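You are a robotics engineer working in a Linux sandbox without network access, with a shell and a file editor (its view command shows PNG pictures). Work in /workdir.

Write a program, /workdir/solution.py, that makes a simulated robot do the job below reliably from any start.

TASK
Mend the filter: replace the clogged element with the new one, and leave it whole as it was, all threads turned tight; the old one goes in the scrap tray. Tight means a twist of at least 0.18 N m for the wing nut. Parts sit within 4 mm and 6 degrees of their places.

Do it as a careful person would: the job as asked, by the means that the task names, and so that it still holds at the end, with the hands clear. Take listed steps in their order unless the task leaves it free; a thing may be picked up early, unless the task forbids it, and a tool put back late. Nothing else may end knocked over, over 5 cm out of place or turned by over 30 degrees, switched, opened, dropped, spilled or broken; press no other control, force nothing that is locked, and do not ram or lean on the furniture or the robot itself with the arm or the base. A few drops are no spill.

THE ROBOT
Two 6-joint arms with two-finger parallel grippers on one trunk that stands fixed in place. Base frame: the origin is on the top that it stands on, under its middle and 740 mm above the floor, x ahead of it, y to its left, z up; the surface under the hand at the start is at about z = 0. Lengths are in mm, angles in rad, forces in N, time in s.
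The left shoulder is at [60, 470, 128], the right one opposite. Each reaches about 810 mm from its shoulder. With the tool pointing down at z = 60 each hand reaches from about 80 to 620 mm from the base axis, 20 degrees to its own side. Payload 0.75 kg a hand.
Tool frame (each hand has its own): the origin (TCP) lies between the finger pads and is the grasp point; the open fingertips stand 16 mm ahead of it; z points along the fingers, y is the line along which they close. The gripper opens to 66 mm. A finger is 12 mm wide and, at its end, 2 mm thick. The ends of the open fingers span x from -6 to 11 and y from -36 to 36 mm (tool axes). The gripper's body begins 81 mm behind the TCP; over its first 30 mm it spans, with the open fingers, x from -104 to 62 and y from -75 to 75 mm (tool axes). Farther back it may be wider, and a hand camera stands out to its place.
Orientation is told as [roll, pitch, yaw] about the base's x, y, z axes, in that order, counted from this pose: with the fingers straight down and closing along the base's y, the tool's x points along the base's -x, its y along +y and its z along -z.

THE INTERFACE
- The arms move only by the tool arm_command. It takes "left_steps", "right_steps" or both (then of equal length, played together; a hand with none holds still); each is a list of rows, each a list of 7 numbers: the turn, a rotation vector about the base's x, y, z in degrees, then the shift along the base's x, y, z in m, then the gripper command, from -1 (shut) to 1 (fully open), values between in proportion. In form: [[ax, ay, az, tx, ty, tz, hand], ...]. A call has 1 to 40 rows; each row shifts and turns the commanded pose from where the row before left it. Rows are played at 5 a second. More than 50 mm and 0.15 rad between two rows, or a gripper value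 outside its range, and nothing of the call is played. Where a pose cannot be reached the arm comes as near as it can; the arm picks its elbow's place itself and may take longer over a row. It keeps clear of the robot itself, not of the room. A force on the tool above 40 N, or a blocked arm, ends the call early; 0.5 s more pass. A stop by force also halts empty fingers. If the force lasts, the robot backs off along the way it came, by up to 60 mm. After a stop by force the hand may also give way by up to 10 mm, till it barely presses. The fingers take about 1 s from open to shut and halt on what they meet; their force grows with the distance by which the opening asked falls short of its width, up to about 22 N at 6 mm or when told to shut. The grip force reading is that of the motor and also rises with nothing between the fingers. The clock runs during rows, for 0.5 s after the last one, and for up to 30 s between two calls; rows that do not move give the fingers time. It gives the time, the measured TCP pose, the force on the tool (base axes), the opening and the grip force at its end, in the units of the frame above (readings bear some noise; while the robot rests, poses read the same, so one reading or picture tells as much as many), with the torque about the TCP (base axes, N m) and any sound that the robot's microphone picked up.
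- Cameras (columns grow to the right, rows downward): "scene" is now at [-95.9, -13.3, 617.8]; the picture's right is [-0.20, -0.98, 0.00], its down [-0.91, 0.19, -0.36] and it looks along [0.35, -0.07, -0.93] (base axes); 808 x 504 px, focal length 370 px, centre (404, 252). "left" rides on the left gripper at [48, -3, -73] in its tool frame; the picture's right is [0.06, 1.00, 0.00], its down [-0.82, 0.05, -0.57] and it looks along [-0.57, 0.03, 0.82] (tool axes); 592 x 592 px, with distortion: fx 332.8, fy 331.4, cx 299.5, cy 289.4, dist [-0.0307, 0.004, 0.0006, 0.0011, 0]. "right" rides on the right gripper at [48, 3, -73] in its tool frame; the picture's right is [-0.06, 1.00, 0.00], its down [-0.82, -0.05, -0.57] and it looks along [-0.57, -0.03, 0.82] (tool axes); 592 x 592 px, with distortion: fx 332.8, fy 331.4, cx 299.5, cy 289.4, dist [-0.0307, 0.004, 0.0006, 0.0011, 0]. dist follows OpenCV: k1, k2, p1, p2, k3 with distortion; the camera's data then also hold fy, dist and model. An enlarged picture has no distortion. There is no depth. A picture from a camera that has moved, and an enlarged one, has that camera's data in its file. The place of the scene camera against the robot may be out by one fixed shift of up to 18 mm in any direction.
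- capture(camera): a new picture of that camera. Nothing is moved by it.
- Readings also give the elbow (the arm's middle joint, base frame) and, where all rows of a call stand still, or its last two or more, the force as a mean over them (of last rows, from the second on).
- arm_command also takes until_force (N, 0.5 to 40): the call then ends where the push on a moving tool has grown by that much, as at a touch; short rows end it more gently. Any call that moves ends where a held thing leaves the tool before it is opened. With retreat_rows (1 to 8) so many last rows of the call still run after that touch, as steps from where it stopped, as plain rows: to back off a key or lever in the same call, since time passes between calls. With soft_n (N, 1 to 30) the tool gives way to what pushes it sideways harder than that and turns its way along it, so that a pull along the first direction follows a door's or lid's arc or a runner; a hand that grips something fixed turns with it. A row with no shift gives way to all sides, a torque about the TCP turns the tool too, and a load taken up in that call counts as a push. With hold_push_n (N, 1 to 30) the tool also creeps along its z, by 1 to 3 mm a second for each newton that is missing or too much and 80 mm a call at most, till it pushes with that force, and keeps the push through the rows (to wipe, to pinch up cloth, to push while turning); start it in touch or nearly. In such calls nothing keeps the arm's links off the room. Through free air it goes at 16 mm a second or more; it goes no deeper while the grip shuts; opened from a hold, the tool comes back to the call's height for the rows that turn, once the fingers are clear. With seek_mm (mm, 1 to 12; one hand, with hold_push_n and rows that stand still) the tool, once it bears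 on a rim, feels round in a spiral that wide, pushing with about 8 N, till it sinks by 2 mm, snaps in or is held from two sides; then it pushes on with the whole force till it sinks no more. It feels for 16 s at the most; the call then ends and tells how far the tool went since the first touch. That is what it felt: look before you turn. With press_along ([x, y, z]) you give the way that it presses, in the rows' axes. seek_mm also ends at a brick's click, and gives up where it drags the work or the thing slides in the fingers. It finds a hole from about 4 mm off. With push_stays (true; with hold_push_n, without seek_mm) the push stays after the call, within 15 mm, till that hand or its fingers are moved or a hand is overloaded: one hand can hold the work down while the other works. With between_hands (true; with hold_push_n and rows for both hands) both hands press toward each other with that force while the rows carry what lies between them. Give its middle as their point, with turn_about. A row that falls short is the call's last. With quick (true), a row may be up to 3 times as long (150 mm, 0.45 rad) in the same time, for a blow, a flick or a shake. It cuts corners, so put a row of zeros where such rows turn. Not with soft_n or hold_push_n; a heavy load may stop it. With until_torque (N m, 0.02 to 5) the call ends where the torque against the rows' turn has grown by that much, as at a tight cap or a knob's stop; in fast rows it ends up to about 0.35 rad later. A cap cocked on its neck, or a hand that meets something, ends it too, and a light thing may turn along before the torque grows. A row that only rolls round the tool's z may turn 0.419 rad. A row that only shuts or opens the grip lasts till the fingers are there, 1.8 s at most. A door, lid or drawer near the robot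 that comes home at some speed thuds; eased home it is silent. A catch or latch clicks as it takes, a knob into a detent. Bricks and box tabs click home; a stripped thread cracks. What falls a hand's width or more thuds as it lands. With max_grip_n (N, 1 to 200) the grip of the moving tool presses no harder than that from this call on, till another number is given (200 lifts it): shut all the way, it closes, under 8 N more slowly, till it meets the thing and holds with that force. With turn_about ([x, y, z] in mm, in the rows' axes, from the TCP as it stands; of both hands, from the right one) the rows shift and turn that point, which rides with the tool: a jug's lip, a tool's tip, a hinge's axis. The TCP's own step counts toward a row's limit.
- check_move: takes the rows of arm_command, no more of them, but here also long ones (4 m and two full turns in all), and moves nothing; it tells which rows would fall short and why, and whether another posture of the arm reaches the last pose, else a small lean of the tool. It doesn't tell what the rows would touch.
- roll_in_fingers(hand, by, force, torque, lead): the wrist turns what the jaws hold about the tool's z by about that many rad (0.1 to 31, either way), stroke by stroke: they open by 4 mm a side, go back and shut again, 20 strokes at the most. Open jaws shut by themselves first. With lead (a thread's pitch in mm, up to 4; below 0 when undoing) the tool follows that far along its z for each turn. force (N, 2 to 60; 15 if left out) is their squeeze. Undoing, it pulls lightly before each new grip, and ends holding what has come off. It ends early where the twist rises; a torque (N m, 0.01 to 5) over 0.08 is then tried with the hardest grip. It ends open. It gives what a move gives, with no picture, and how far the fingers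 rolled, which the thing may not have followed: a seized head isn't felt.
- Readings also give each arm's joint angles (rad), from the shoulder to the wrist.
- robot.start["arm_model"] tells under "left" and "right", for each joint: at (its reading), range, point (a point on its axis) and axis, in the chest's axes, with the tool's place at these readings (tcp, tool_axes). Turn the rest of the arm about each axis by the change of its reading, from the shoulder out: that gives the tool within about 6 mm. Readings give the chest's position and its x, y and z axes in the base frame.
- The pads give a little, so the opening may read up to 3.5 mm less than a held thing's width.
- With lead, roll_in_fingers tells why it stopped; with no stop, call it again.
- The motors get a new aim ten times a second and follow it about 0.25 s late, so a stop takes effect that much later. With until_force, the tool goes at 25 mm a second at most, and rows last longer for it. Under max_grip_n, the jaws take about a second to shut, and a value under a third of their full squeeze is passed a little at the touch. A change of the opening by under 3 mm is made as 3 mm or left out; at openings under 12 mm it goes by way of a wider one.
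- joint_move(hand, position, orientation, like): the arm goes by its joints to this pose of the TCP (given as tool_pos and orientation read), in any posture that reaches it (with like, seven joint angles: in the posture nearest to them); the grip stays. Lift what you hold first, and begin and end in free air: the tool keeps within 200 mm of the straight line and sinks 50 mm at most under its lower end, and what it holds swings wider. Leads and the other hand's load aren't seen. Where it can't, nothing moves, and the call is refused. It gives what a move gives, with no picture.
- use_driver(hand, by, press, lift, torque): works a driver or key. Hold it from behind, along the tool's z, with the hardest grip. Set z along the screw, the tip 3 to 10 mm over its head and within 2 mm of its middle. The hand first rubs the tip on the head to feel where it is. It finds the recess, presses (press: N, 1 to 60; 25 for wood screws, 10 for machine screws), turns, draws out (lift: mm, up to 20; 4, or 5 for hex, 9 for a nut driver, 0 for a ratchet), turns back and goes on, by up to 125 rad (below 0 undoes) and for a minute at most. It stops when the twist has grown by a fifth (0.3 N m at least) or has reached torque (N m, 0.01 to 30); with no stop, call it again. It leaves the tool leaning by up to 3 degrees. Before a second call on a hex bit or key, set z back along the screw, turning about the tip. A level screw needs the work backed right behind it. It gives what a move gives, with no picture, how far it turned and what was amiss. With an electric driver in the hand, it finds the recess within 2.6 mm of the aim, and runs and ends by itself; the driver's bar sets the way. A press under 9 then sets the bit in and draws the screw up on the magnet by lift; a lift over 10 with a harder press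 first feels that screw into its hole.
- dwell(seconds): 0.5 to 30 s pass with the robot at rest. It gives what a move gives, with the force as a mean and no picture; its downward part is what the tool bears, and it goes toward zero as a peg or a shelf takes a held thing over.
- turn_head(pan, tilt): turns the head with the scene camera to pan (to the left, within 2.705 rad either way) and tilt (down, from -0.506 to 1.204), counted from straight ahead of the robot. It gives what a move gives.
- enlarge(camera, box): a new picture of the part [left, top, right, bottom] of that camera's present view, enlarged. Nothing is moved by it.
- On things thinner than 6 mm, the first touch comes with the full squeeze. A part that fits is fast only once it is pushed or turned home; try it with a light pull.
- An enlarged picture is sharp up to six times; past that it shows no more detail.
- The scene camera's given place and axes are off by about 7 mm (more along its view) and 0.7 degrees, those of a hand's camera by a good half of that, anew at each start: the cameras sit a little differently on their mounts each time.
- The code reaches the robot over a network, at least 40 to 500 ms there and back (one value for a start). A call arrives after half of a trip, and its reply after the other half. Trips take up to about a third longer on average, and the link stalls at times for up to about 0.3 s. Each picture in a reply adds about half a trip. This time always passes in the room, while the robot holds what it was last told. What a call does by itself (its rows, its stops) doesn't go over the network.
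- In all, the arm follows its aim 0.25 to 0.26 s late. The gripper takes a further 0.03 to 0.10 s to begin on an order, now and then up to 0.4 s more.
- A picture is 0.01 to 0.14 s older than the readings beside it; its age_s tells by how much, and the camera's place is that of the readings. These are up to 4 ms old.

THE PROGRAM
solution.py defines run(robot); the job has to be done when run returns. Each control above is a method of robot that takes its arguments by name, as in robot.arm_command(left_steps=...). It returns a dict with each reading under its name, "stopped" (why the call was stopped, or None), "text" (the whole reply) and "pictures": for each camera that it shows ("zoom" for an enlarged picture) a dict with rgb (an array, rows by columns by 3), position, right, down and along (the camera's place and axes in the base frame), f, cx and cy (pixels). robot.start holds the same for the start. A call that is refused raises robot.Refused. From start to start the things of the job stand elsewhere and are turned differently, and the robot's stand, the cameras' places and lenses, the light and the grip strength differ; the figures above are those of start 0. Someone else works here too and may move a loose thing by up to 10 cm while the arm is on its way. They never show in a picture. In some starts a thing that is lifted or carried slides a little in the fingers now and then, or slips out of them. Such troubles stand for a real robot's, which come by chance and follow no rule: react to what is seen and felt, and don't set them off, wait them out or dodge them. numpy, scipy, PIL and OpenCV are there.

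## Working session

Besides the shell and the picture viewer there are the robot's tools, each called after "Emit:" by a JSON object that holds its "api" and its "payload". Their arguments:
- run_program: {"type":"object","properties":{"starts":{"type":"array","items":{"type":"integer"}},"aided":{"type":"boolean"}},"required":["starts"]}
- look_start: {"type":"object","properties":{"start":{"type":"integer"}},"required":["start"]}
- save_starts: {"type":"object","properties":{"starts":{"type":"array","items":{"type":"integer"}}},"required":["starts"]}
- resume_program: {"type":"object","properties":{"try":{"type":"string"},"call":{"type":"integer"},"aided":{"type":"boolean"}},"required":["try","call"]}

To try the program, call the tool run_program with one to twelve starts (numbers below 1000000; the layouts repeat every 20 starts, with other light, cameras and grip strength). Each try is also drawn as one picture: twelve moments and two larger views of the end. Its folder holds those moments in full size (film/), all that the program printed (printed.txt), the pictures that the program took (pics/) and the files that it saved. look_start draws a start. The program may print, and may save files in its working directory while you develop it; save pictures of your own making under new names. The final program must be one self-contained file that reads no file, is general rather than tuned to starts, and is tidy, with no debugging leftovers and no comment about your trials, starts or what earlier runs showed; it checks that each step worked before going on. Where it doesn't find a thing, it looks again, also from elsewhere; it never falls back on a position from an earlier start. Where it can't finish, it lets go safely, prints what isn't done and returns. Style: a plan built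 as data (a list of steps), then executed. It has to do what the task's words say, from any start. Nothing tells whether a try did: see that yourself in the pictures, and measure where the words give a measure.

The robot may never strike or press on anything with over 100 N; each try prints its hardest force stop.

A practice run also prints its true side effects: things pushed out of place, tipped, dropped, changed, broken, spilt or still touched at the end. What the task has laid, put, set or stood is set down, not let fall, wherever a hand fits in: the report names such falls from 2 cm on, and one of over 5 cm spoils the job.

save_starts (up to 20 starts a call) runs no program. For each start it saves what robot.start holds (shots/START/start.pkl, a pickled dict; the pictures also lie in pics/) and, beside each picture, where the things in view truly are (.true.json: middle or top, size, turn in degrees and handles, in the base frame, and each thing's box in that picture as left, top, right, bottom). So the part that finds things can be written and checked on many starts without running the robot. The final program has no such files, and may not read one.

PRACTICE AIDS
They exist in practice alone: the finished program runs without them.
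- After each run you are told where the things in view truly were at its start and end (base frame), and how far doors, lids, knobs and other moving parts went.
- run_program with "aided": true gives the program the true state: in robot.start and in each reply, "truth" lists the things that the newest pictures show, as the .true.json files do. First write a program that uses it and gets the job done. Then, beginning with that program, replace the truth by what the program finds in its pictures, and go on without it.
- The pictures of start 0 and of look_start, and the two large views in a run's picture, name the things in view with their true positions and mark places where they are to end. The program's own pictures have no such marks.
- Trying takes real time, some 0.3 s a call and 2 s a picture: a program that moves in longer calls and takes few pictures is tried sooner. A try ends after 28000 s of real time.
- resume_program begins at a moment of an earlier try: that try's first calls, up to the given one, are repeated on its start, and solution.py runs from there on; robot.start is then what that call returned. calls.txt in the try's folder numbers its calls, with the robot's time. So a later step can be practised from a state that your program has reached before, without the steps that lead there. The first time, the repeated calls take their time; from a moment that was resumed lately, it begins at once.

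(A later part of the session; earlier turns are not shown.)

```bash
cd /workdir && ls -la . src dev tools runs && cat src/10_geom.py src/20_shapes.py
```

```text
.:
total 68
drwxr-xr-x  9 agent agent  4096 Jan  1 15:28 .
drwxr-xr-x 22 root  root   4096 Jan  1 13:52 ..
drwxr-xr-x  2 agent agent  4096 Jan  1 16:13 dev
-rw-r--r--  1 agent agent   107 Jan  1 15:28 mk.sh
drwxr-xr-x  2 agent agent  4096 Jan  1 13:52 pics
drwxr-xr-x 18 agent agent  4096 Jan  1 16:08 runs
drwxr-xr-x 22 agent agent  4096 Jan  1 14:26 shots
-rw-r--r--  1 agent agent 27276 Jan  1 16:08 solution.py
drwxr-xr-x  2 agent agent  4096 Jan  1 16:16 src
drwxr-xr-x  3 agent agent  4096 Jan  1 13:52 start0
drwxr-xr-x  2 agent agent  4096 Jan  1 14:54 tools

dev:
total 152
drwxr-xr-x 2 agent agent 4096 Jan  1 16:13 .
drwxr-xr-x 9 agent agent 4096 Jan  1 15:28 ..
-rw-r--r-- 1 agent agent 1015 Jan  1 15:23 an.py
-rw-r--r-- 1 agent agent 1117 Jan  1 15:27 an2.py
-rw-r--r-- 1 agent agent 1184 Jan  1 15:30 an3.py
-rw-r--r-- 1 agent agent  966 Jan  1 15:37 an4.py
-rw-r--r-- 1 agent agent 1049 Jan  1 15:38 an5.py
-rw-r--r-- 1 agent agent 1529 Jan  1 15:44 an6.py
-rw-r--r-- 1 agent agent 4533 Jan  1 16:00 arm_old.py
-rw-r--r-- 1 agent agent  794 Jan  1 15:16 ba0.pkl
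-rw-r--r-- 1 agent agent 2350 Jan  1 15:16 ba0.py
-rw-r--r-- 1 agent agent 1086 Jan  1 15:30 bot0.py
-rw-r--r-- 1 agent agent 2153 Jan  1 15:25 c1.pkl
-rw-r--r-- 1 agent agent  743 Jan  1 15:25 c1.py
-rw-r--r-- 1 agent agent 2320 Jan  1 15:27 c2.pkl
-rw-r--r-- 1 agent agent 1163 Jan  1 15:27 c2.py
-rw-r--r-- 1 agent agent 1072 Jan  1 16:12 c3.pkl
-rw-r--r-- 1 agent agent 2024 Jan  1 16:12 c3.py
-rw-r--r-- 1 agent agent  695 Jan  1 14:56 e1.py
-rw-r--r-- 1 agent agent 2370 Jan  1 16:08 e10.py
-rw-r--r-- 1 agent agent 1104 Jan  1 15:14 e2.py
-rw-r--r-- 1 agent agent  505 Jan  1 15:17 e3.py
-rw-r--r-- 1 agent agent 1182 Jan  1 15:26 e4.py
-rw-r--r-- 1 agent agent  770 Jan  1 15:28 e5.py
-rw-r--r-- 1 agent agent  329 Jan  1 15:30 e6.py
-rw-r--r-- 1 agent agent 1039 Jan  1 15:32 e7.py
-rw-r--r-- 1 agent agent 1393 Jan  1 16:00 e8.py
-rw-r--r-- 1 agent agent 1632 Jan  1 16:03 e9.py
-rw-r--r-- 1 agent agent 3097 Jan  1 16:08 hand0.py
-rw-r--r-- 1 agent agent 1059 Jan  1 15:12 kin.py
-rw-r--r-- 1 agent agent 2833 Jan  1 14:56 lib0.py
-rw-r--r-- 1 agent agent 2983 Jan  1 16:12 m1.py
-rw-r--r-- 1 agent agent 2215 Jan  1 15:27 models0.py
-rw-r--r-- 1 agent agent  695 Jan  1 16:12 t1.py
-rw-r--r-- 1 agent agent 2738 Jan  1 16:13 t2.py
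-rw-r--r-- 1 agent agent 4579 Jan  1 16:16 util.py

runs:
total 72
drwxr-xr-x 18 agent agent 4096 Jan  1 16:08 .
drwxr-xr-x  9 agent agent 4096 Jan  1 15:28 ..
drwxr-xr-x  4 agent agent 4096 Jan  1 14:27 002_start2
drwxr-xr-x  4 agent agent 4096 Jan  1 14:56 003_start5
drwxr-xr-x  4 agent agent 4096 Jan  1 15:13 004_start8
drwxr-xr-x  4 agent agent 4096 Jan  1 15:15 005_start8
drwxr-xr-x  4 agent agent 4096 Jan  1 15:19 006_start5
drwxr-xr-x  4 agent agent 4096 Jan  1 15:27 007_start7
drwxr-xr-x  4 agent agent 4096 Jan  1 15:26 007_start8
drwxr-xr-x  4 agent agent 4096 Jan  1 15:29 008_start7
drwxr-xr-x  4 agent agent 4096 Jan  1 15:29 008_start8
drwxr-xr-x  4 agent agent 4096 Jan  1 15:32 009_start7
drwxr-xr-x  4 agent agent 4096 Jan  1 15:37 010_start7
drwxr-xr-x  4 agent agent 4096 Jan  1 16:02 011_start0
drwxr-xr-x  4 agent agent 4096 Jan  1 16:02 011_start7
drwxr-xr-x  4 agent agent 4096 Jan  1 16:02 011_start8
drwxr-xr-x  4 agent agent 4096 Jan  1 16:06 012_start7
drwxr-xr-x  4 agent agent 4096 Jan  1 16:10 013_start7

src:
total 52
drwxr-xr-x 2 agent agent  4096 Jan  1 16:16 .
drwxr-xr-x 9 agent agent  4096 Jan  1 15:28 ..
-rw-r--r-- 1 agent agent  1853 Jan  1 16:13 10_geom.py
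-rw-r--r-- 1 agent agent  3270 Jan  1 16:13 20_shapes.py
-rw-r--r-- 1 agent agent 12970 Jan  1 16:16 30_vision.py
-rw-r--r-- 1 agent agent  9158 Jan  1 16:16 40_arm.py
-rw-r--r-- 1 agent agent  4382 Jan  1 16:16 50_hand.py

tools:
total 12
drwxr-xr-x 2 agent agent 4096 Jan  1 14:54 .
drwxr-xr-x 9 agent agent 4096 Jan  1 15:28 ..
-rw-r--r-- 1 agent agent  551 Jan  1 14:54 mont.py
from dataclasses import dataclass
from functools import cached_property

import cv2
import numpy as np
from scipy.spatial import ConvexHull
from scipy.spatial.transform import Rotation

UP = np.array([0.0, 0.0, 1.0])
FINGERS_DOWN = np.diag([-1.0, 1.0, -1.0])


# ---------------------------------------------------------------- geometry

def rot(vector):
    return Rotation.from_rotvec(vector).as_matrix()


def rotvec(matrix):
    return Rotation.from_matrix(matrix).as_rotvec()


def unit(vector):
    return np.asarray(vector, float) / np.linalg.norm(vector)


def wrap(angle, period=2 * np.pi):
    return (angle + period / 2) % period - period / 2


def swing(a, b):
    """The smallest turn that lays direction a on direction b."""
    axis = np.cross(a, b)
    size = np.linalg.norm(axis)
    return rot(axis / size * np.arctan2(size, np.dot(a, b))) if size > 1e-9 else np.eye(3)


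class Pose:
    """A rigid frame: axes R (as columns) and origin p."""

    def __init__(self, R=np.eye(3), p=(0, 0, 0)):
        self.R, self.p = np.array(R, float), np.array(p, float)

    def __matmul__(self, other):
        return Pose(self.R @ other.R, self.R @ other.p + self.p)

    def __call__(self, points):
        return np.asarray(points, float) @ self.R.T + self.p

    @property
    def inv(self):
        return Pose(self.R.T, -self.R.T @ self.p)

    @property
    def z(self):
        return self.R[:, 2]

    @property
    def tilt(self):
        return np.degrees(np.arccos(np.clip(self.R[2, 2], -1, 1)))

    @property
    def yaw(self):
        return np.arctan2(self.R[1, 0], self.R[0, 0])

    def shifted(self, shift):
        return Pose(self.R, self.p + shift)

    def turned(self, turn, about):
        return Pose(turn @ self.R, turn @ (self.p - about) + about)


def standing(place, yaw=0.0):
    return Pose(rot(UP * yaw), place)



# ---------------------------------------------------------------- shapes (mm; each stands on its own origin)

class Solid:
    """The convex hull of some points, in one colour; weight tells how far its outline is trusted."""

    def __init__(self, points, colour="", weight=1.0):
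        self.points, self.colour, self.weight = np.array(points, float), colour, weight

    @cached_property
    def planes(self):
        return np.unique(ConvexHull(self.points, qhull_options="QJ").equations.round(3), axis=0)

    def distance(self, points):
        """How far points are outside of it, at the least."""
        return (points @ self.planes[:, :3].T + self.planes[:, 3]).max(axis=1)


def lathe(*profile, sides=48, at=(0, 0)):
    angles = np.arange(sides) * 2 * np.pi / sides
    return np.array([[at[0] + r * np.cos(a), at[1] + r * np.sin(a), z] for r, z in profile for a in angles])


def block(xs, ys, zs):
    return np.array([[x, y, z] for x in xs for y in ys for z in zs], float)


def base_shape():
    solids = [Solid(block((-54.4, 54.4), (-74, 74), (0, 6.6)), "dark")]
    solids += [Solid(lathe((5.3, 10.5), sides=6, at=(x, y)), "light", 2) for x in (-43.4, 43.4) for y in (-63, 63)]
    for side in (-1, 1):
        port = Pose([[1, 0, 0], [0, 0, side], [0, -side, 0]], (0, 0, 53.7))
        solids += [Solid(port(lathe((4.8, 63), (4.8, 81.8), sides=24)), "yellow", 2),
                   Solid(port(lathe((8.5, 56), (8.5, 63), sides=6)), "yellow", 0),
                   Solid(block((-13.2, 13.2), (38 * side, 54.3 * side), (6, 65.9)), "light", 0.3)]
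    return solids + [Solid(lathe((40.5, 30), (40.5, 75)), "light", 0), Solid(lathe((38, 77)), "dark"),
                     Solid(lathe((32.5, 77), (32.5, 82.5)), "light")]


def stud_shape(foot):
    return [Solid(lathe((5, foot), (4.5, STUD_TOP), sides=16), "stud", 0)]


def nut_shape():
    wing = ((6, 2), (6, 12), (13.5, 23.5), (20, 23.5), (21.8, 20.4), (19.1, 8.5))
    return [Solid(lathe((9, 0), (9, 12.2)), "brass"), Solid(lathe((4.1, 12.2), sides=24), "bore")] + [
        Solid([[x, side * y, z] for x in (-2, 2) for y, z in wing], "brass") for side in (-1, 1)]


def cover_shape():
    return [Solid(lathe((39, 0), (39, 45.8), (17, 52)), "paint"), Solid(lathe((16.5, 52), (16.5, 67)), "paint"),
            Solid(lathe((5.6, 68), sides=24), "black", 2)]


def spring_shape():
    return [Solid(lathe((14, 0), (14, 1.2)), "steel"), Solid(lathe((12.5, 2), (12.5, 15)), "coil", 0),
            Solid(lathe((14, 14.8), (14, 16)), "steel")]


def element_shape(wall, cap):
    return [Solid(lathe((27.5, 0), (27.5, 64)), wall), Solid(lathe((27.5, 65), (27.5, 66)), cap),
            Solid(lathe((6.8, 66), sides=24), "bore")]


def finger_shape(opening):
    """The two fingers, in the tool's frame."""
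    return [Solid(np.vstack([block((-2.5, 7.5), side * (opening / 2 + np.array([0, 2])), [16]),
                             block((-25.5, 15), side * (opening / 2 + np.array([8.4, 23])), [-25])]), "black")
            for side in (-1, 1)]


STUD_TOP = 158.0
BASE = base_shape()
TRAY = [Solid(np.vstack([block((-66, 66), (-71, 71), [0]), block((-70, 70), (-75, 75), [30])]), "red")]
LEAFLET = [Solid(np.vstack([block((-96, 96), (-210, 210), [0]), block([0], (-210, 210), [265])]), "light")]
```

```bash
cd /workdir && cat src/30_vision.py
```

```text
# ---------------------------------------------------------------- pictures

TABLE_GREEN = np.array([80.0, 117.0, 91.0])
PLAIN_COLOURS = ("cream", "steel", "brown")


def ramp(value, low, high):
    return np.clip((value - low) / (high - low), 0, 1)


def shade(rgb, colour):
    """How much white-balanced pixels look like a colour, from 0 to 1."""
    r, g, b = np.moveaxis(rgb + 5.0, -1, 0)
    top = np.maximum(np.maximum(r, g), b)
    if colour == "green":
        return ramp(g / r, 1.12, 1.32) * ramp(g / b, 1.0, 1.14) * ramp(g, 18, 34)
    if colour == "blue":
        return ramp(b / r, 1.2, 1.55) * ramp(b / g, 0.95, 1.15) * ramp(b, 20, 40)
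    if colour in ("yellow", "cream"):
        return ramp(g / b, 1.4, 1.8) * ramp(r / g, 0.85, 1.0) * ramp(r / g, 2.1, 1.7) * ramp(r, 25, 50)
    if colour == "brass":
        return ramp(g / b, 1.2, 1.55) * ramp(r / g, 0.76, 0.9) * ramp(r / g, 2.1, 1.7) * ramp(r, 8, 16)
    if colour == "bore":
        return ramp(top, 110, 55)
    if colour == "brown":
        return ramp(r / g, 1.02, 1.12) * ramp(r / g, 1.8, 1.5) * ramp(g / b, 2.1, 1.7) * ramp(r, 14, 26) * ramp(r, 150, 110)
    if colour == "red":
        return ramp(r / g, 1.7, 2.3) * ramp(g / b, 1.7, 1.3) * ramp(r, 30, 60)
    if colour == "light":
        return ramp(np.minimum(np.minimum(r, g), b) / top, 0.7, 0.84) * ramp(top, 65, 115)
    if colour == "steel":
        return ramp(np.minimum(np.minimum(r, g), b) / top, 0.72, 0.85) * ramp(top, 45, 75)
    if colour == "dark":
        return ramp(top, 120, 85) * (1 - shade(rgb, "green")) * (1 - shade(rgb, "blue")) * (1 - shade(rgb, "yellow"))
    if colour == "black":
        return ramp(top, 55, 32)
    if colour == "paint":
        return np.maximum(ramp(b / r, 1.1, 1.45) * ramp(b / g, 0.95, 1.12) * ramp(b, 14, 28), 0.3 * shade(rgb, "light"))
    raise ValueError(colour)


def white_balance(rgb, last_gains):
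    """Gains that give the table its usual green; the last ones if too little of it shows."""
    pixels = cv2.blur(rgb, (5, 5))[::4, ::4].reshape(-1, 3).astype(float)
    r, g, b = pixels.T
    table = pixels[(g > 1.18 * r) & (g > 1.03 * b) & (g > 45)]
    if len(table) < 0.04 * len(pixels):
        return np.array(last_gains)
    lit = table[table[:, 1] >= np.percentile(table[:, 1], 30)]
    return TABLE_GREEN / np.median(lit, axis=0)


class View:
    """A picture with its camera."""

    def __init__(self, picture, gains=(1.0, 1.0, 1.0)):
        rgb = np.asarray(picture["rgb"])
        self.f = picture["f"]
        self.centre = np.array([picture["cx"], picture["cy"]]) - 0.5
        if picture.get("dist") is not None:
            lens = np.array([[self.f, 0, self.centre[0]], [0, picture["fy"], self.centre[1]], [0, 0, 1]])
            ideal = lens.copy()
            ideal[1, 1] = self.f
            rgb = cv2.undistort(rgb, lens, np.array(picture["dist"], float), None, ideal)
        self.gains = white_balance(rgb, gains)
        self.rgb = (cv2.GaussianBlur(rgb.astype(np.float32), (0, 0), 0.7) * self.gains).astype(np.float32)
        self.size = np.array(rgb.shape[1::-1])
        axes = np.array([picture["right"], picture["down"], picture["along"]]).T
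        self.camera = Pose(Rotation.from_matrix(axes).as_matrix(), picture["position"])

    def project(self, points):
        local = self.camera.inv(points)
        return self.centre + self.f * local[..., :2] / np.maximum(local[..., 2:], 5.0)

    def rays(self, pixels):
        flat = (np.asarray(pixels, float) - self.centre) / self.f
        return np.concatenate([flat, np.ones_like(flat[..., :1])], axis=-1) @ self.camera.R.T

    def at_height(self, pixels, z):
        rays = self.rays(pixels)
        return self.camera.p + rays * (z - self.camera.p[2]) / rays[..., 2:]

    def shows(self, pixels, margin=0):
        return np.all((pixels >= margin) & (pixels <= self.size - 1 - margin), axis=-1)

    def sample(self, pixels):
        pixels = pixels.astype(np.float32)
        return cv2.remap(self.rgb, pixels[..., 0], pixels[..., 1], cv2.INTER_LINEAR, borderMode=cv2.BORDER_REPLICATE)


# ---------------------------------------------------------------- fitting shapes to pictures

def paint(view, bodies):
    """Draws bodies, given as (solids, pose), far to near. Returns the picture of solid numbers and the outlines."""
    drawn = []
    for number, (solids, pose) in enumerate(bodies):
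        for solid in solids:
            world = pose(solid.points)
            if view.camera.inv(world)[:, 2].min() < 8:
                continue
            pixels = view.project(world)
            hull = cv2.convexHull(pixels.astype(np.float32), returnPoints=False)[:, 0]
            drawn.append((number, solid, hull, pixels[hull]))
    labels = np.full(view.size[::-1], -1, np.int32)
    for label, (_, _, _, outline) in enumerate(drawn):
        cv2.fillConvexPoly(labels, np.round(np.clip(outline, -8000, 8000) * 8).astype(np.int32), label, shift=3)
    return labels, drawn


def outline_points(view, bodies, own, spacing=3.0):
    """Points on the visible colour borders of body number own: places on it, outward normals, colours."""
    labels, drawn = paint(view, bodies)
    colours = np.array([solid.colour for _, solid, _, _ in drawn] + [""])
    found = []
    for label, (number, solid, hull, outline) in enumerate(drawn):
        if number != own or not solid.weight:
            continue
        sides = np.roll(outline, -1, axis=0) - outline
        lengths = np.linalg.norm(sides, axis=1) + 1e-9
        ends = np.cumsum(lengths)
        marks = np.arange(spacing / 2, ends[-1], max(spacing, ends[-1] / 250))
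        side = np.searchsorted(ends, marks)
        share = (1 - (ends[side] - marks) / lengths[side])[:, None]
        places = solid.points[hull[side]] * (1 - share) + solid.points[np.roll(hull, -1)[side]] * share
        normals = sides[side, ::-1] * [1, -1] / lengths[side, None]
        pixels = view.project(bodies[own][1](places))
        keep = view.shows(pixels, 6)
        places, normals, pixels = places[keep], normals[keep], pixels[keep]
        inner, outer = (labels[tuple(np.round(pixels + k * normals).astype(int).T[::-1])] for k in (-1.5, 3.5))
        keep = (inner == label) & (outer < label) & (colours[outer] != solid.colour)
        if keep.any():
            found.append((solid, places[keep], normals[keep]))
    return found


def find_borders(view, pixels, normals, colour, reach):
    """Along each normal, the offset in pixels at which the colour ends, and how clearly it does."""
    steps = np.arange(-reach - 4, reach + 5)
    profile = view.sample(pixels[:, None] + steps[:, None] * normals[:, None])
    member = shade(profile, colour)
    middle = np.arange(4, len(steps) - 4)
    drop = sum(member[:, middle - k] - member[:, middle + k] for k in (1, 2, 3)) / 3
    change = np.linalg.norm(profile[:, middle - 1] - profile[:, middle + 1], axis=2)
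    if reach <= 6 and colour in PLAIN_COLOURS:
        contrast = change / (np.linalg.norm(profile[:, middle - 1], axis=2) + 30)
        drop = np.maximum(drop, 0.6 * member[:, middle - 2] * ramp(contrast, 0.03, 0.2))
    change /= change.max(axis=1, keepdims=True) + 1e-6
    best = np.argmax(drop * (0.7 + 0.3 * change) - 0.25 * (steps[middle] / reach) ** 2, axis=1)
    rows = np.arange(len(pixels))
    window = profile[rows[:, None], best[:, None] + np.arange(1, 8)]
    contrast = window[:, 0] - window[:, -1]
    inside = np.einsum("nkc,nc->nk", window - window[:, -1:], contrast) / (np.sum(contrast ** 2, 1)[:, None] + 1e-6)
    return steps[middle][best] + np.clip(inside.sum(axis=1) - 3.5, -2, 2), drop[rows, best]


def fit(view, bodies, own, slack, pivot=(0, 0, 0), reaches=(18, 13, 9, 6, 4, 3, 3)):
    """Moves body number own onto its borders in the picture.

    slack: how far it may be off, as (shift x, y, z in mm, turn x, y, z in degrees) about the pivot on it.
    Returns its pose and the share of its outline that the picture bears out.
    """
    bodies = list(bodies)
    solids, first = bodies[own]
    pose, share = first, 0.0
    stiffness = 1 / (np.array(slack, float) * np.repeat([1, np.pi / 180], 3)) ** 2
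    for reach in reaches:
        bodies[own] = (solids, pose)
        groups = outline_points(view, bodies, own)
        if sum(len(places) for _, places, _ in groups) < 12:
            return pose, 0.0
        columns = []
        for solid, places, normals in groups:
            pixels = view.project(pose(places))
            offset, clear = find_borders(view, pixels, normals, solid.colour, reach)
            columns.append((places, normals, pixels + offset[:, None] * normals,
                            ramp(clear, 0.2, 0.5), np.full(len(places), solid.weight)))
        places, normals, targets, clear, weight = map(np.concatenate, zip(*columns))
        for _ in range(4):
            world, centre = pose(places), pose(pivot)
            local = view.camera.inv(world)
            miss = np.sum((targets - view.project(world)) * normals, axis=1)
            pull = np.column_stack([normals, -np.sum(normals * local[:, :2], axis=1) / local[:, 2]])
            pull = (pull * view.f / local[:, 2:]) @ view.camera.R.T
            jacobian = np.hstack([pull, np.cross(world - centre, pull)])
            trust = 0.3 * weight * clear / (1 + (miss / (reach / 4)) ** 2) / max(1.0, reach / 4) ** 2
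            moved = np.r_[centre - first(pivot), rotvec(pose.R @ first.R.T)]
            step = np.linalg.solve((jacobian.T * trust) @ jacobian + np.diag(stiffness),
                                   (jacobian.T * trust) @ miss - stiffness * moved)
            pose = pose.turned(rot(step[3:]), centre).shifted(step[:3])
        share = np.sum(weight * clear * (np.abs(miss) < 1.5)) / np.sum(weight)
    return pose, share


def sweep(view, bodies, own, radius):
    """Slides a body's outline over the picture. Returns the best shift in pixels and its score from 0 to 1."""
    groups = outline_points(view, bodies, own, spacing=6.0)
    if not groups:
        return np.zeros(2), 0.0
    scale, span = 2, int(radius / 2) + 1
    small = cv2.GaussianBlur(cv2.resize(view.rgb, None, fx=1 / scale, fy=1 / scale, interpolation=cv2.INTER_AREA), (0, 0), 0.6)
    border, maps = span + 3, {}
    score, total = np.zeros((2 * span + 1, 2 * span + 1), np.float32), 0.0
    for solid, places, normals in groups:
        if solid.colour not in maps:
            maps[solid.colour] = np.pad(cv2.GaussianBlur(shade(small, solid.colour), (0, 0), 1.0), border)
        pixels = view.project(bodies[own][1](places)) / scale
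        for sign in (1, -1):
            for u, v in np.round(pixels - sign * 2 * normals).astype(int) + border:
                score += sign * solid.weight * maps[solid.colour][v - span:v + span + 1, u - span:u + span + 1]
        total += solid.weight * len(places)
    v, u = np.unravel_index(np.argmax(score), score.shape)
    return scale * np.array([u - span, v - span], float), score[v, u] / total


def locate(view, bodies, own, starts, doubt, slack, pivot):
    """Looks for body number own within doubt mm of each start pose. Returns the best pose and its share."""
    bodies, found = list(bodies), []
    solids = bodies[own][0]
    for start in starts:
        bodies[own] = (solids, start)
        radius = doubt * view.f / max(view.camera.inv(start(pivot))[2], 40)
        shift, score = sweep(view, bodies, own, min(radius, 200))
        centre = view.project(start(pivot))
        turned = start.turned(swing(view.rays(centre), view.rays(centre + shift)), view.camera.p)
        found.append((score, Pose(start.R, turned(pivot) - start.R @ pivot)))
    fits = []
    for _, pose in sorted(found, key=lambda entry: -entry[0])[:3]:
        bodies[own] = (solids, pose)
        fits.append(fit(view, bodies, own, slack, pivot))
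    return max(fits, key=lambda entry: entry[1])


def all_points(solids):
    return np.vstack([solid.points for solid in solids])


def patches(view, colour):
    """The middle and the area of each patch of a colour."""
    mask = cv2.morphologyEx((shade(view.rgb, colour) > 0.5).astype(np.uint8), cv2.MORPH_CLOSE, np.ones((3, 3)))
    outlines = cv2.findContours(mask, cv2.RETR_EXTERNAL, cv2.CHAIN_APPROX_SIMPLE)[0]
    moments = [cv2.moments(cv2.convexHull(outline)) for outline in outlines]
    return [(np.array([m["m10"], m["m01"]]) / m["m00"], m["m00"]) for m in moments if m["m00"] > 20]


def picture_area(view, points):
    return cv2.contourArea(cv2.convexHull(view.project(points).astype(np.float32)))


def box_around(view, points, margin, least):
    """A box of the picture's own proportions that holds the points and a margin in pixels."""
    pixels = np.clip(view.project(points), 0, view.size)
    low, high = pixels.min(axis=0) - margin, pixels.max(axis=0) + margin
    size = view.size * np.clip(((high - low) / view.size).max(), least, 0.98)
    corner = np.clip((low + high - size) / 2, 0, view.size - size)
    return [int(x) for x in np.r_[corner, corner + size]]
```

```bash
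cd /workdir && cat src/40_arm.py src/50_hand.py
```

```text
# ---------------------------------------------------------------- arms

JOINTS = [0, 1, 3, 4, 5, 6]
DEAD_BAND = np.array([5.3, 13.0, 8.0, 1.0, 1.0, 6.0]) / 1000
SAG = np.array([0.0, -17.0, -10.0, 0.0, -1.0, 0.0]) / 1000
FULL_OPENING = 66.0
ROLL_LIMIT = 2.95
LEAST_ELBOW = 0.42


class Trouble(Exception):
    """Something did not work, and may be tried again."""


class Link:
    """The robot, with the newest of all its readings."""

    def __init__(self, robot):
        self.robot, self.state = robot, dict(robot.start)

    def call(self, control, **arguments):
        try:
            reply = getattr(self.robot, control)(**arguments)
        except self.robot.Refused as refusal:
            raise Trouble(f"{control} was refused: {refusal}") from refusal
        self.state.update(reply)
        return reply


class Arm:
    """One arm. Its joints sag and trail their command by a dead band, which every move makes up for."""

    def __init__(self, link, side):
        self.link, self.side = link, side
        model, chest = link.state["arm_model"][side], np.array(link.state["chest position"])
        self.zero = np.array(model["at"])[JOINTS]
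        self.limits = np.array(model["range"])[JOINTS]
        self.pivots = np.array(model["point"])[JOINTS] + chest
        self.axes = np.array([unit(axis) for axis in np.array(model["axis"])[JOINTS]])
        self.tool_zero = Pose(rot(rotvec(np.array(model["tool_axes"]).T)), np.array(model["tcp"]) + chest)
        self.shoulder = self.pivots[1]
        self.roll_sign = np.sign(self.axes[5] @ -self.tool_zero.z)
        self.sag = SAG.copy()
        self.command, self.command_known = self.joints + self.sag, False
        self.grip = 1.0

    def reading(self, name):
        return np.array(self.link.state[f"{self.side}_{name}"], float)

    @property
    def read_pose(self):
        turn = Rotation.from_euler("xyz", self.reading("orientation")).as_matrix()
        return Pose(turn @ FINGERS_DOWN, self.reading("tool_pos"))

    @property
    def opening(self):
        return float(self.reading("opening"))

    @property
    def joints(self):
        return self.inverse(self.read_pose, self.reading("joint angles")[JOINTS])[0]

    def bearing(self, place):
        return np.arctan2(place[1] - self.shoulder[1], place[0] - self.shoulder[0])

    def reach_to(self, place):
        return np.linalg.norm(np.asarray(place)[..., :2] - self.shoulder[:2], axis=-1)

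    def forward(self, joints):
        """The tool's pose and its Jacobian."""
        chain, axes, pivots = Pose(), [], []
        for axis, pivot, turn in zip(self.axes, self.pivots, rot(self.axes * (joints - self.zero)[:, None])):
            axes.append(chain.R @ axis)
            pivots.append(chain(pivot))
            chain = chain @ Pose(turn, pivot - turn @ pivot)
        tool = chain @ self.tool_zero
        return tool, np.vstack([np.cross(axes, tool.p - np.array(pivots)).T, np.array(axes).T])

    def inverse(self, pose, joints):
        """Joint angles near the given ones for a pose, and whether they reach it."""
        joints, scale = np.array(joints, float), np.repeat([1.0, 200.0], 3)
        for _ in range(25):
            tool, jacobian = self.forward(joints)
            miss = np.r_[pose.p - tool.p, rotvec(pose.R @ tool.R.T)] * scale
            if np.abs(miss).max() < 0.02:
                return joints, True
            jacobian = jacobian * scale[:, None]
            step = np.linalg.solve(jacobian.T @ jacobian + 4 * np.eye(6), jacobian.T @ miss)
            joints = np.clip(joints + step / max(1, np.abs(step).max() / 0.4), *self.limits.T)
            joints[2] = max(joints[2], 0.15)
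        return joints, False

    def posture(self, pose):
        """Joint angles with the elbow up for a pose, and whether they reach it with room to spare."""
        seed = np.array([self.bearing(pose.p) * np.sign(self.axes[0][2]), 0.2, 1.2, 0.0, 1.7, 0.0])
        tool = self.forward(seed)[0]
        twist = Pose(tool.R.T @ swing(pose.z, tool.z) @ pose.R).yaw
        seed[5] = np.clip(-twist * self.roll_sign, -ROLL_LIMIT, ROLL_LIMIT)
        joints, reached = self.inverse(pose, seed)
        room = np.minimum(joints - self.limits[:, 0], self.limits[:, 1] - joints).min()
        return joints, reached and room > 0.06 and joints[2] > LEAST_ELBOW

    def send(self, commands, still=1, **options):
        """Plays one row for each joint command, and tells whether the call was stopped."""
        aim, rows = self.forward(self.command)[0], []
        for command in commands:
            goal = self.forward(command)[0]
            rows.append([*np.degrees(rotvec(goal.R @ aim.R.T)), *((goal.p - aim.p) / 1000), self.grip])
            aim = goal
        rows += [[0.0] * 6 + [self.grip]] * still
        for first in range(0, len(rows), 40):
            steps = [[float(x) for x in row] for row in rows[first:first + 40]]
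            reply = self.link.call("arm_command", **{self.side + "_steps": steps}, **options)
            if reply["stopped"] or "out of reach" in reply["text"] or "hold_push_n" in options:
                self.command, self.command_known = self.joints + self.sag / 2, False
                return True
            if commands:
                self.command = commands[:first + 40][-1]
        return False

    def follow(self, path, free=True, **options):
        """Takes the joints along a path; in free air it learns how far they sag."""
        last, command, commands = self.joints, self.command, []
        way, run = np.zeros(6), np.zeros(6)
        for joints in path:
            step = np.where(np.abs(joints - last) > 0.0008, joints - last, 0.0)
            run = np.where(step * way < 0, 0.0, run) + np.abs(step)
            way = np.where(step != 0, np.sign(step), way)
            command = np.where(step != 0, joints + self.sag + DEAD_BAND * way, command)
            last = last + step
            commands.append(command)
        stopped = self.send(self.in_short_rows(commands), **options)
        if free and not stopped:
            shortfall = np.clip(last - self.joints, -0.01, 0.01)
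            self.sag = np.clip(self.sag + 0.5 * shortfall * (run > 0.002), SAG - 0.025, SAG + 0.025)
        return stopped

    def in_short_rows(self, commands):
        rows, last = [], self.command
        for command in commands:
            a, b = self.forward(last)[0], self.forward(command)[0]
            count = int(max(np.linalg.norm(b.p - a.p) / 45, np.linalg.norm(rotvec(b.R @ a.R.T)) / 0.14)) + 1
            rows += [last + (command - last) * (k + 1) / count for k in range(count)]
            last = command
        return rows

    def through(self, places, end, step=30.0, **options):
        """Moves the read TCP along straight lines through places, turning the tool as it goes to the posture end."""
        start, here = self.joints, self.read_pose
        corners = np.vstack([here.p, places])
        lengths = np.r_[0, np.cumsum(np.linalg.norm(np.diff(corners, axis=0), axis=1) + 1e-6)]
        turn = max(np.linalg.norm(rotvec(self.forward(end)[0].R @ here.R.T)), abs(end[5] - start[5]) / 2)
        count = int(np.ceil(max(lengths[-1] / step, turn / 0.12, 1)))
        path, joints, blend = [], start, start
        for share in np.arange(1, count + 1) / count:
            before, blend = blend, start + share * (end - start)
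            place = [np.interp(share * lengths[-1], lengths, axis) for axis in corners.T]
            joints = self.inverse(Pose(self.forward(blend)[0].R, place), joints + blend - before)[0]
            path.append(joints)
        return self.follow(path, **options)

    def jump(self, joints):
        """Goes by the joints to a posture in free air, after which the command is known exactly."""
        aim = self.forward(joints + self.sag)[0]
        angles = Rotation.from_matrix(aim.R @ FINGERS_DOWN).as_euler("xyz")
        reply = self.link.call("joint_move", hand=self.side, position=aim.p.tolist(), orientation=angles.tolist(),
                               like=np.insert(joints, 2, 0.0).tolist())
        self.command_known = not reply["stopped"]
        self.command = (joints if self.command_known else self.joints) + self.sag

    def relax(self):
        """The command that leaves each joint where it is, in the middle of its dead band."""
        return self.joints + self.sag

    def roll(self, by, rate=0.4, start=None, **options):
        """Turns the last joint alone; by > 0 is counter-clockwise seen from above."""
        by, first = by * self.roll_sign, [] if start is None else [start]
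        start = self.command if start is None else start
        goal = start.copy()
        goal[5] = np.clip(self.joints[5] + by + DEAD_BAND[5] * np.sign(by), -ROLL_LIMIT - 0.05, ROLL_LIMIT + 0.05)
        count = int(abs(goal[5] - start[5]) / rate) + 1
        return self.send(first + [start + (goal - start) * (k + 1) / count for k in range(count)], **options)

    def set_opening(self, opening, relaxed=False):
        self.grip = 2 * min(opening, FULL_OPENING) / FULL_OPENING - 1
        self.send([], still=2)
        if relaxed:
            self.send([self.relax()], still=0)


def hand_points():
    """Points on the open gripper, its camera and the wrist, in the tool's frame."""
    fingers = [block(np.linspace(*xs, 3), (-y, y), [z]) for xs, y, z in (
        ((-6, 11), 36, 16), ((-16, 13), 46, -5), ((-26, 15), 56, -25), ((-35, 25), 66, -55))]
    body = block(np.linspace(-104, 62, 7), np.linspace(-75, 75, 6), (-81, -111))
    camera = block((40, 78), (-24, 0, 24), (-52, -100))
    return np.vstack(fingers + [body, camera, lathe((50, -150), (50, -200), (50, -240), sides=10)])


HAND_POINTS = hand_points()


def tool_pose(place, yaw, lean=0.0):
    """Fingers down with the camera looking towards yaw; a lean swings the fingertips that way too."""
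    return Pose(rot(UP * yaw) @ rot([0, -np.radians(lean), 0]) @ FINGERS_DOWN, place)


class Hand(Arm):
    """An arm with its camera, and what the pictures have told about the errors of its readings."""

    def __init__(self, link, side):
        super().__init__(link, side)
        self.wide = View(link.state["pictures"][side])
        self.lens, self.lens_known = self.read_pose.inv @ self.wide.camera, False
        self.gains = self.wide.gains
        self.skew, self.offset = np.eye(3), np.zeros(3)
        self.held, self.in_hand = None, None
        self.knows_filter = self.resting = False

    def skew_at(self, place):
        heading = rot(UP * self.bearing(place))
        return heading @ self.skew @ heading.T

    @property
    def pose(self):
        read = self.read_pose
        return Pose(self.skew_at(read.p) @ read.R, read.p + self.offset)

    def as_read(self, pose):
        return Pose(self.skew_at(pose.p - self.offset).T @ pose.R, pose.p - self.offset)

    def correct(self, move):
        """Takes note that the tool truly is at move @ pose."""
        true, read = move @ self.pose, self.read_pose
        heading = rot(UP * self.bearing(read.p))
        self.skew, self.offset = heading.T @ true.R @ read.R.T @ heading, true.p - read.p

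    def reaches(self, pose):
        return self.posture(self.as_read(pose))[1]

    def go(self, goal, **options):
        """Moves straight to a pose nearby."""
        read = self.as_read(goal)
        self.resting = False
        return self.through([read.p], self.inverse(read, self.joints)[0], **options)

    def settle(self, goal, across=0.8, along=2.0, tries=4, **options):
        """Moves to a pose nearby until it is there within so many mm across and along the vertical."""
        for _ in range(tries):
            miss = self.pose.p - goal.p
            turn = np.linalg.norm(rotvec(self.pose.R @ goal.R.T))
            if np.hypot(*miss[:2]) < across and abs(miss[2]) < along and turn < 0.025:
                break
            if self.go(goal, **options):
                raise Trouble("the hand met something on its way")

    def lower(self, goal, step=2.5):
        """Goes down to a pose, but not beyond a touch; tells whether it touched something."""
        for _ in range(6):
            before = self.pose.p[2]
            if not self.go(goal, step=step, free=False, until_force=6):
                return self.pose.p[2] > goal.p[2] + 4
            if before - self.pose.p[2] < 0.8:
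                return True
        return True

    def look(self, points, margin):
        """An enlarged picture of some points and so many mm around them."""
        self.wide.camera = self.pose @ self.lens
        depth = max(self.wide.camera.inv(points)[:, 2].mean(), 60)
        box = box_around(self.wide, points, margin * self.wide.f / depth + 12, 0.42)
        view = View(self.link.call("enlarge", camera=self.side, box=box)["pictures"]["zoom"], self.gains)
        view.camera, self.gains = self.wide.camera, view.gains
        return view

    @property
    def bodies(self):
        """What rides in front of the camera: the held part, then the fingers."""
        load = [(self.held.shape, self.pose @ self.in_hand)] if self.held else []
        return load + [(finger_shape(self.opening), self.pose)]

    def find_lens(self):
        """Finds where the camera sits from how it sees the open fingers."""
        view = self.look(self.pose(block((-20, 12), (-42, 42), (16, -5))), 6)
        fingers, share = locate(view, self.bodies, 0, [self.pose], 12, [5, 5, 5, 0.4, 0.4, 0.4], np.array([0, 0, 16.0]))
        if share > 0.6:
            self.lens, self.lens_known = fingers.inv @ view.camera, True
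```

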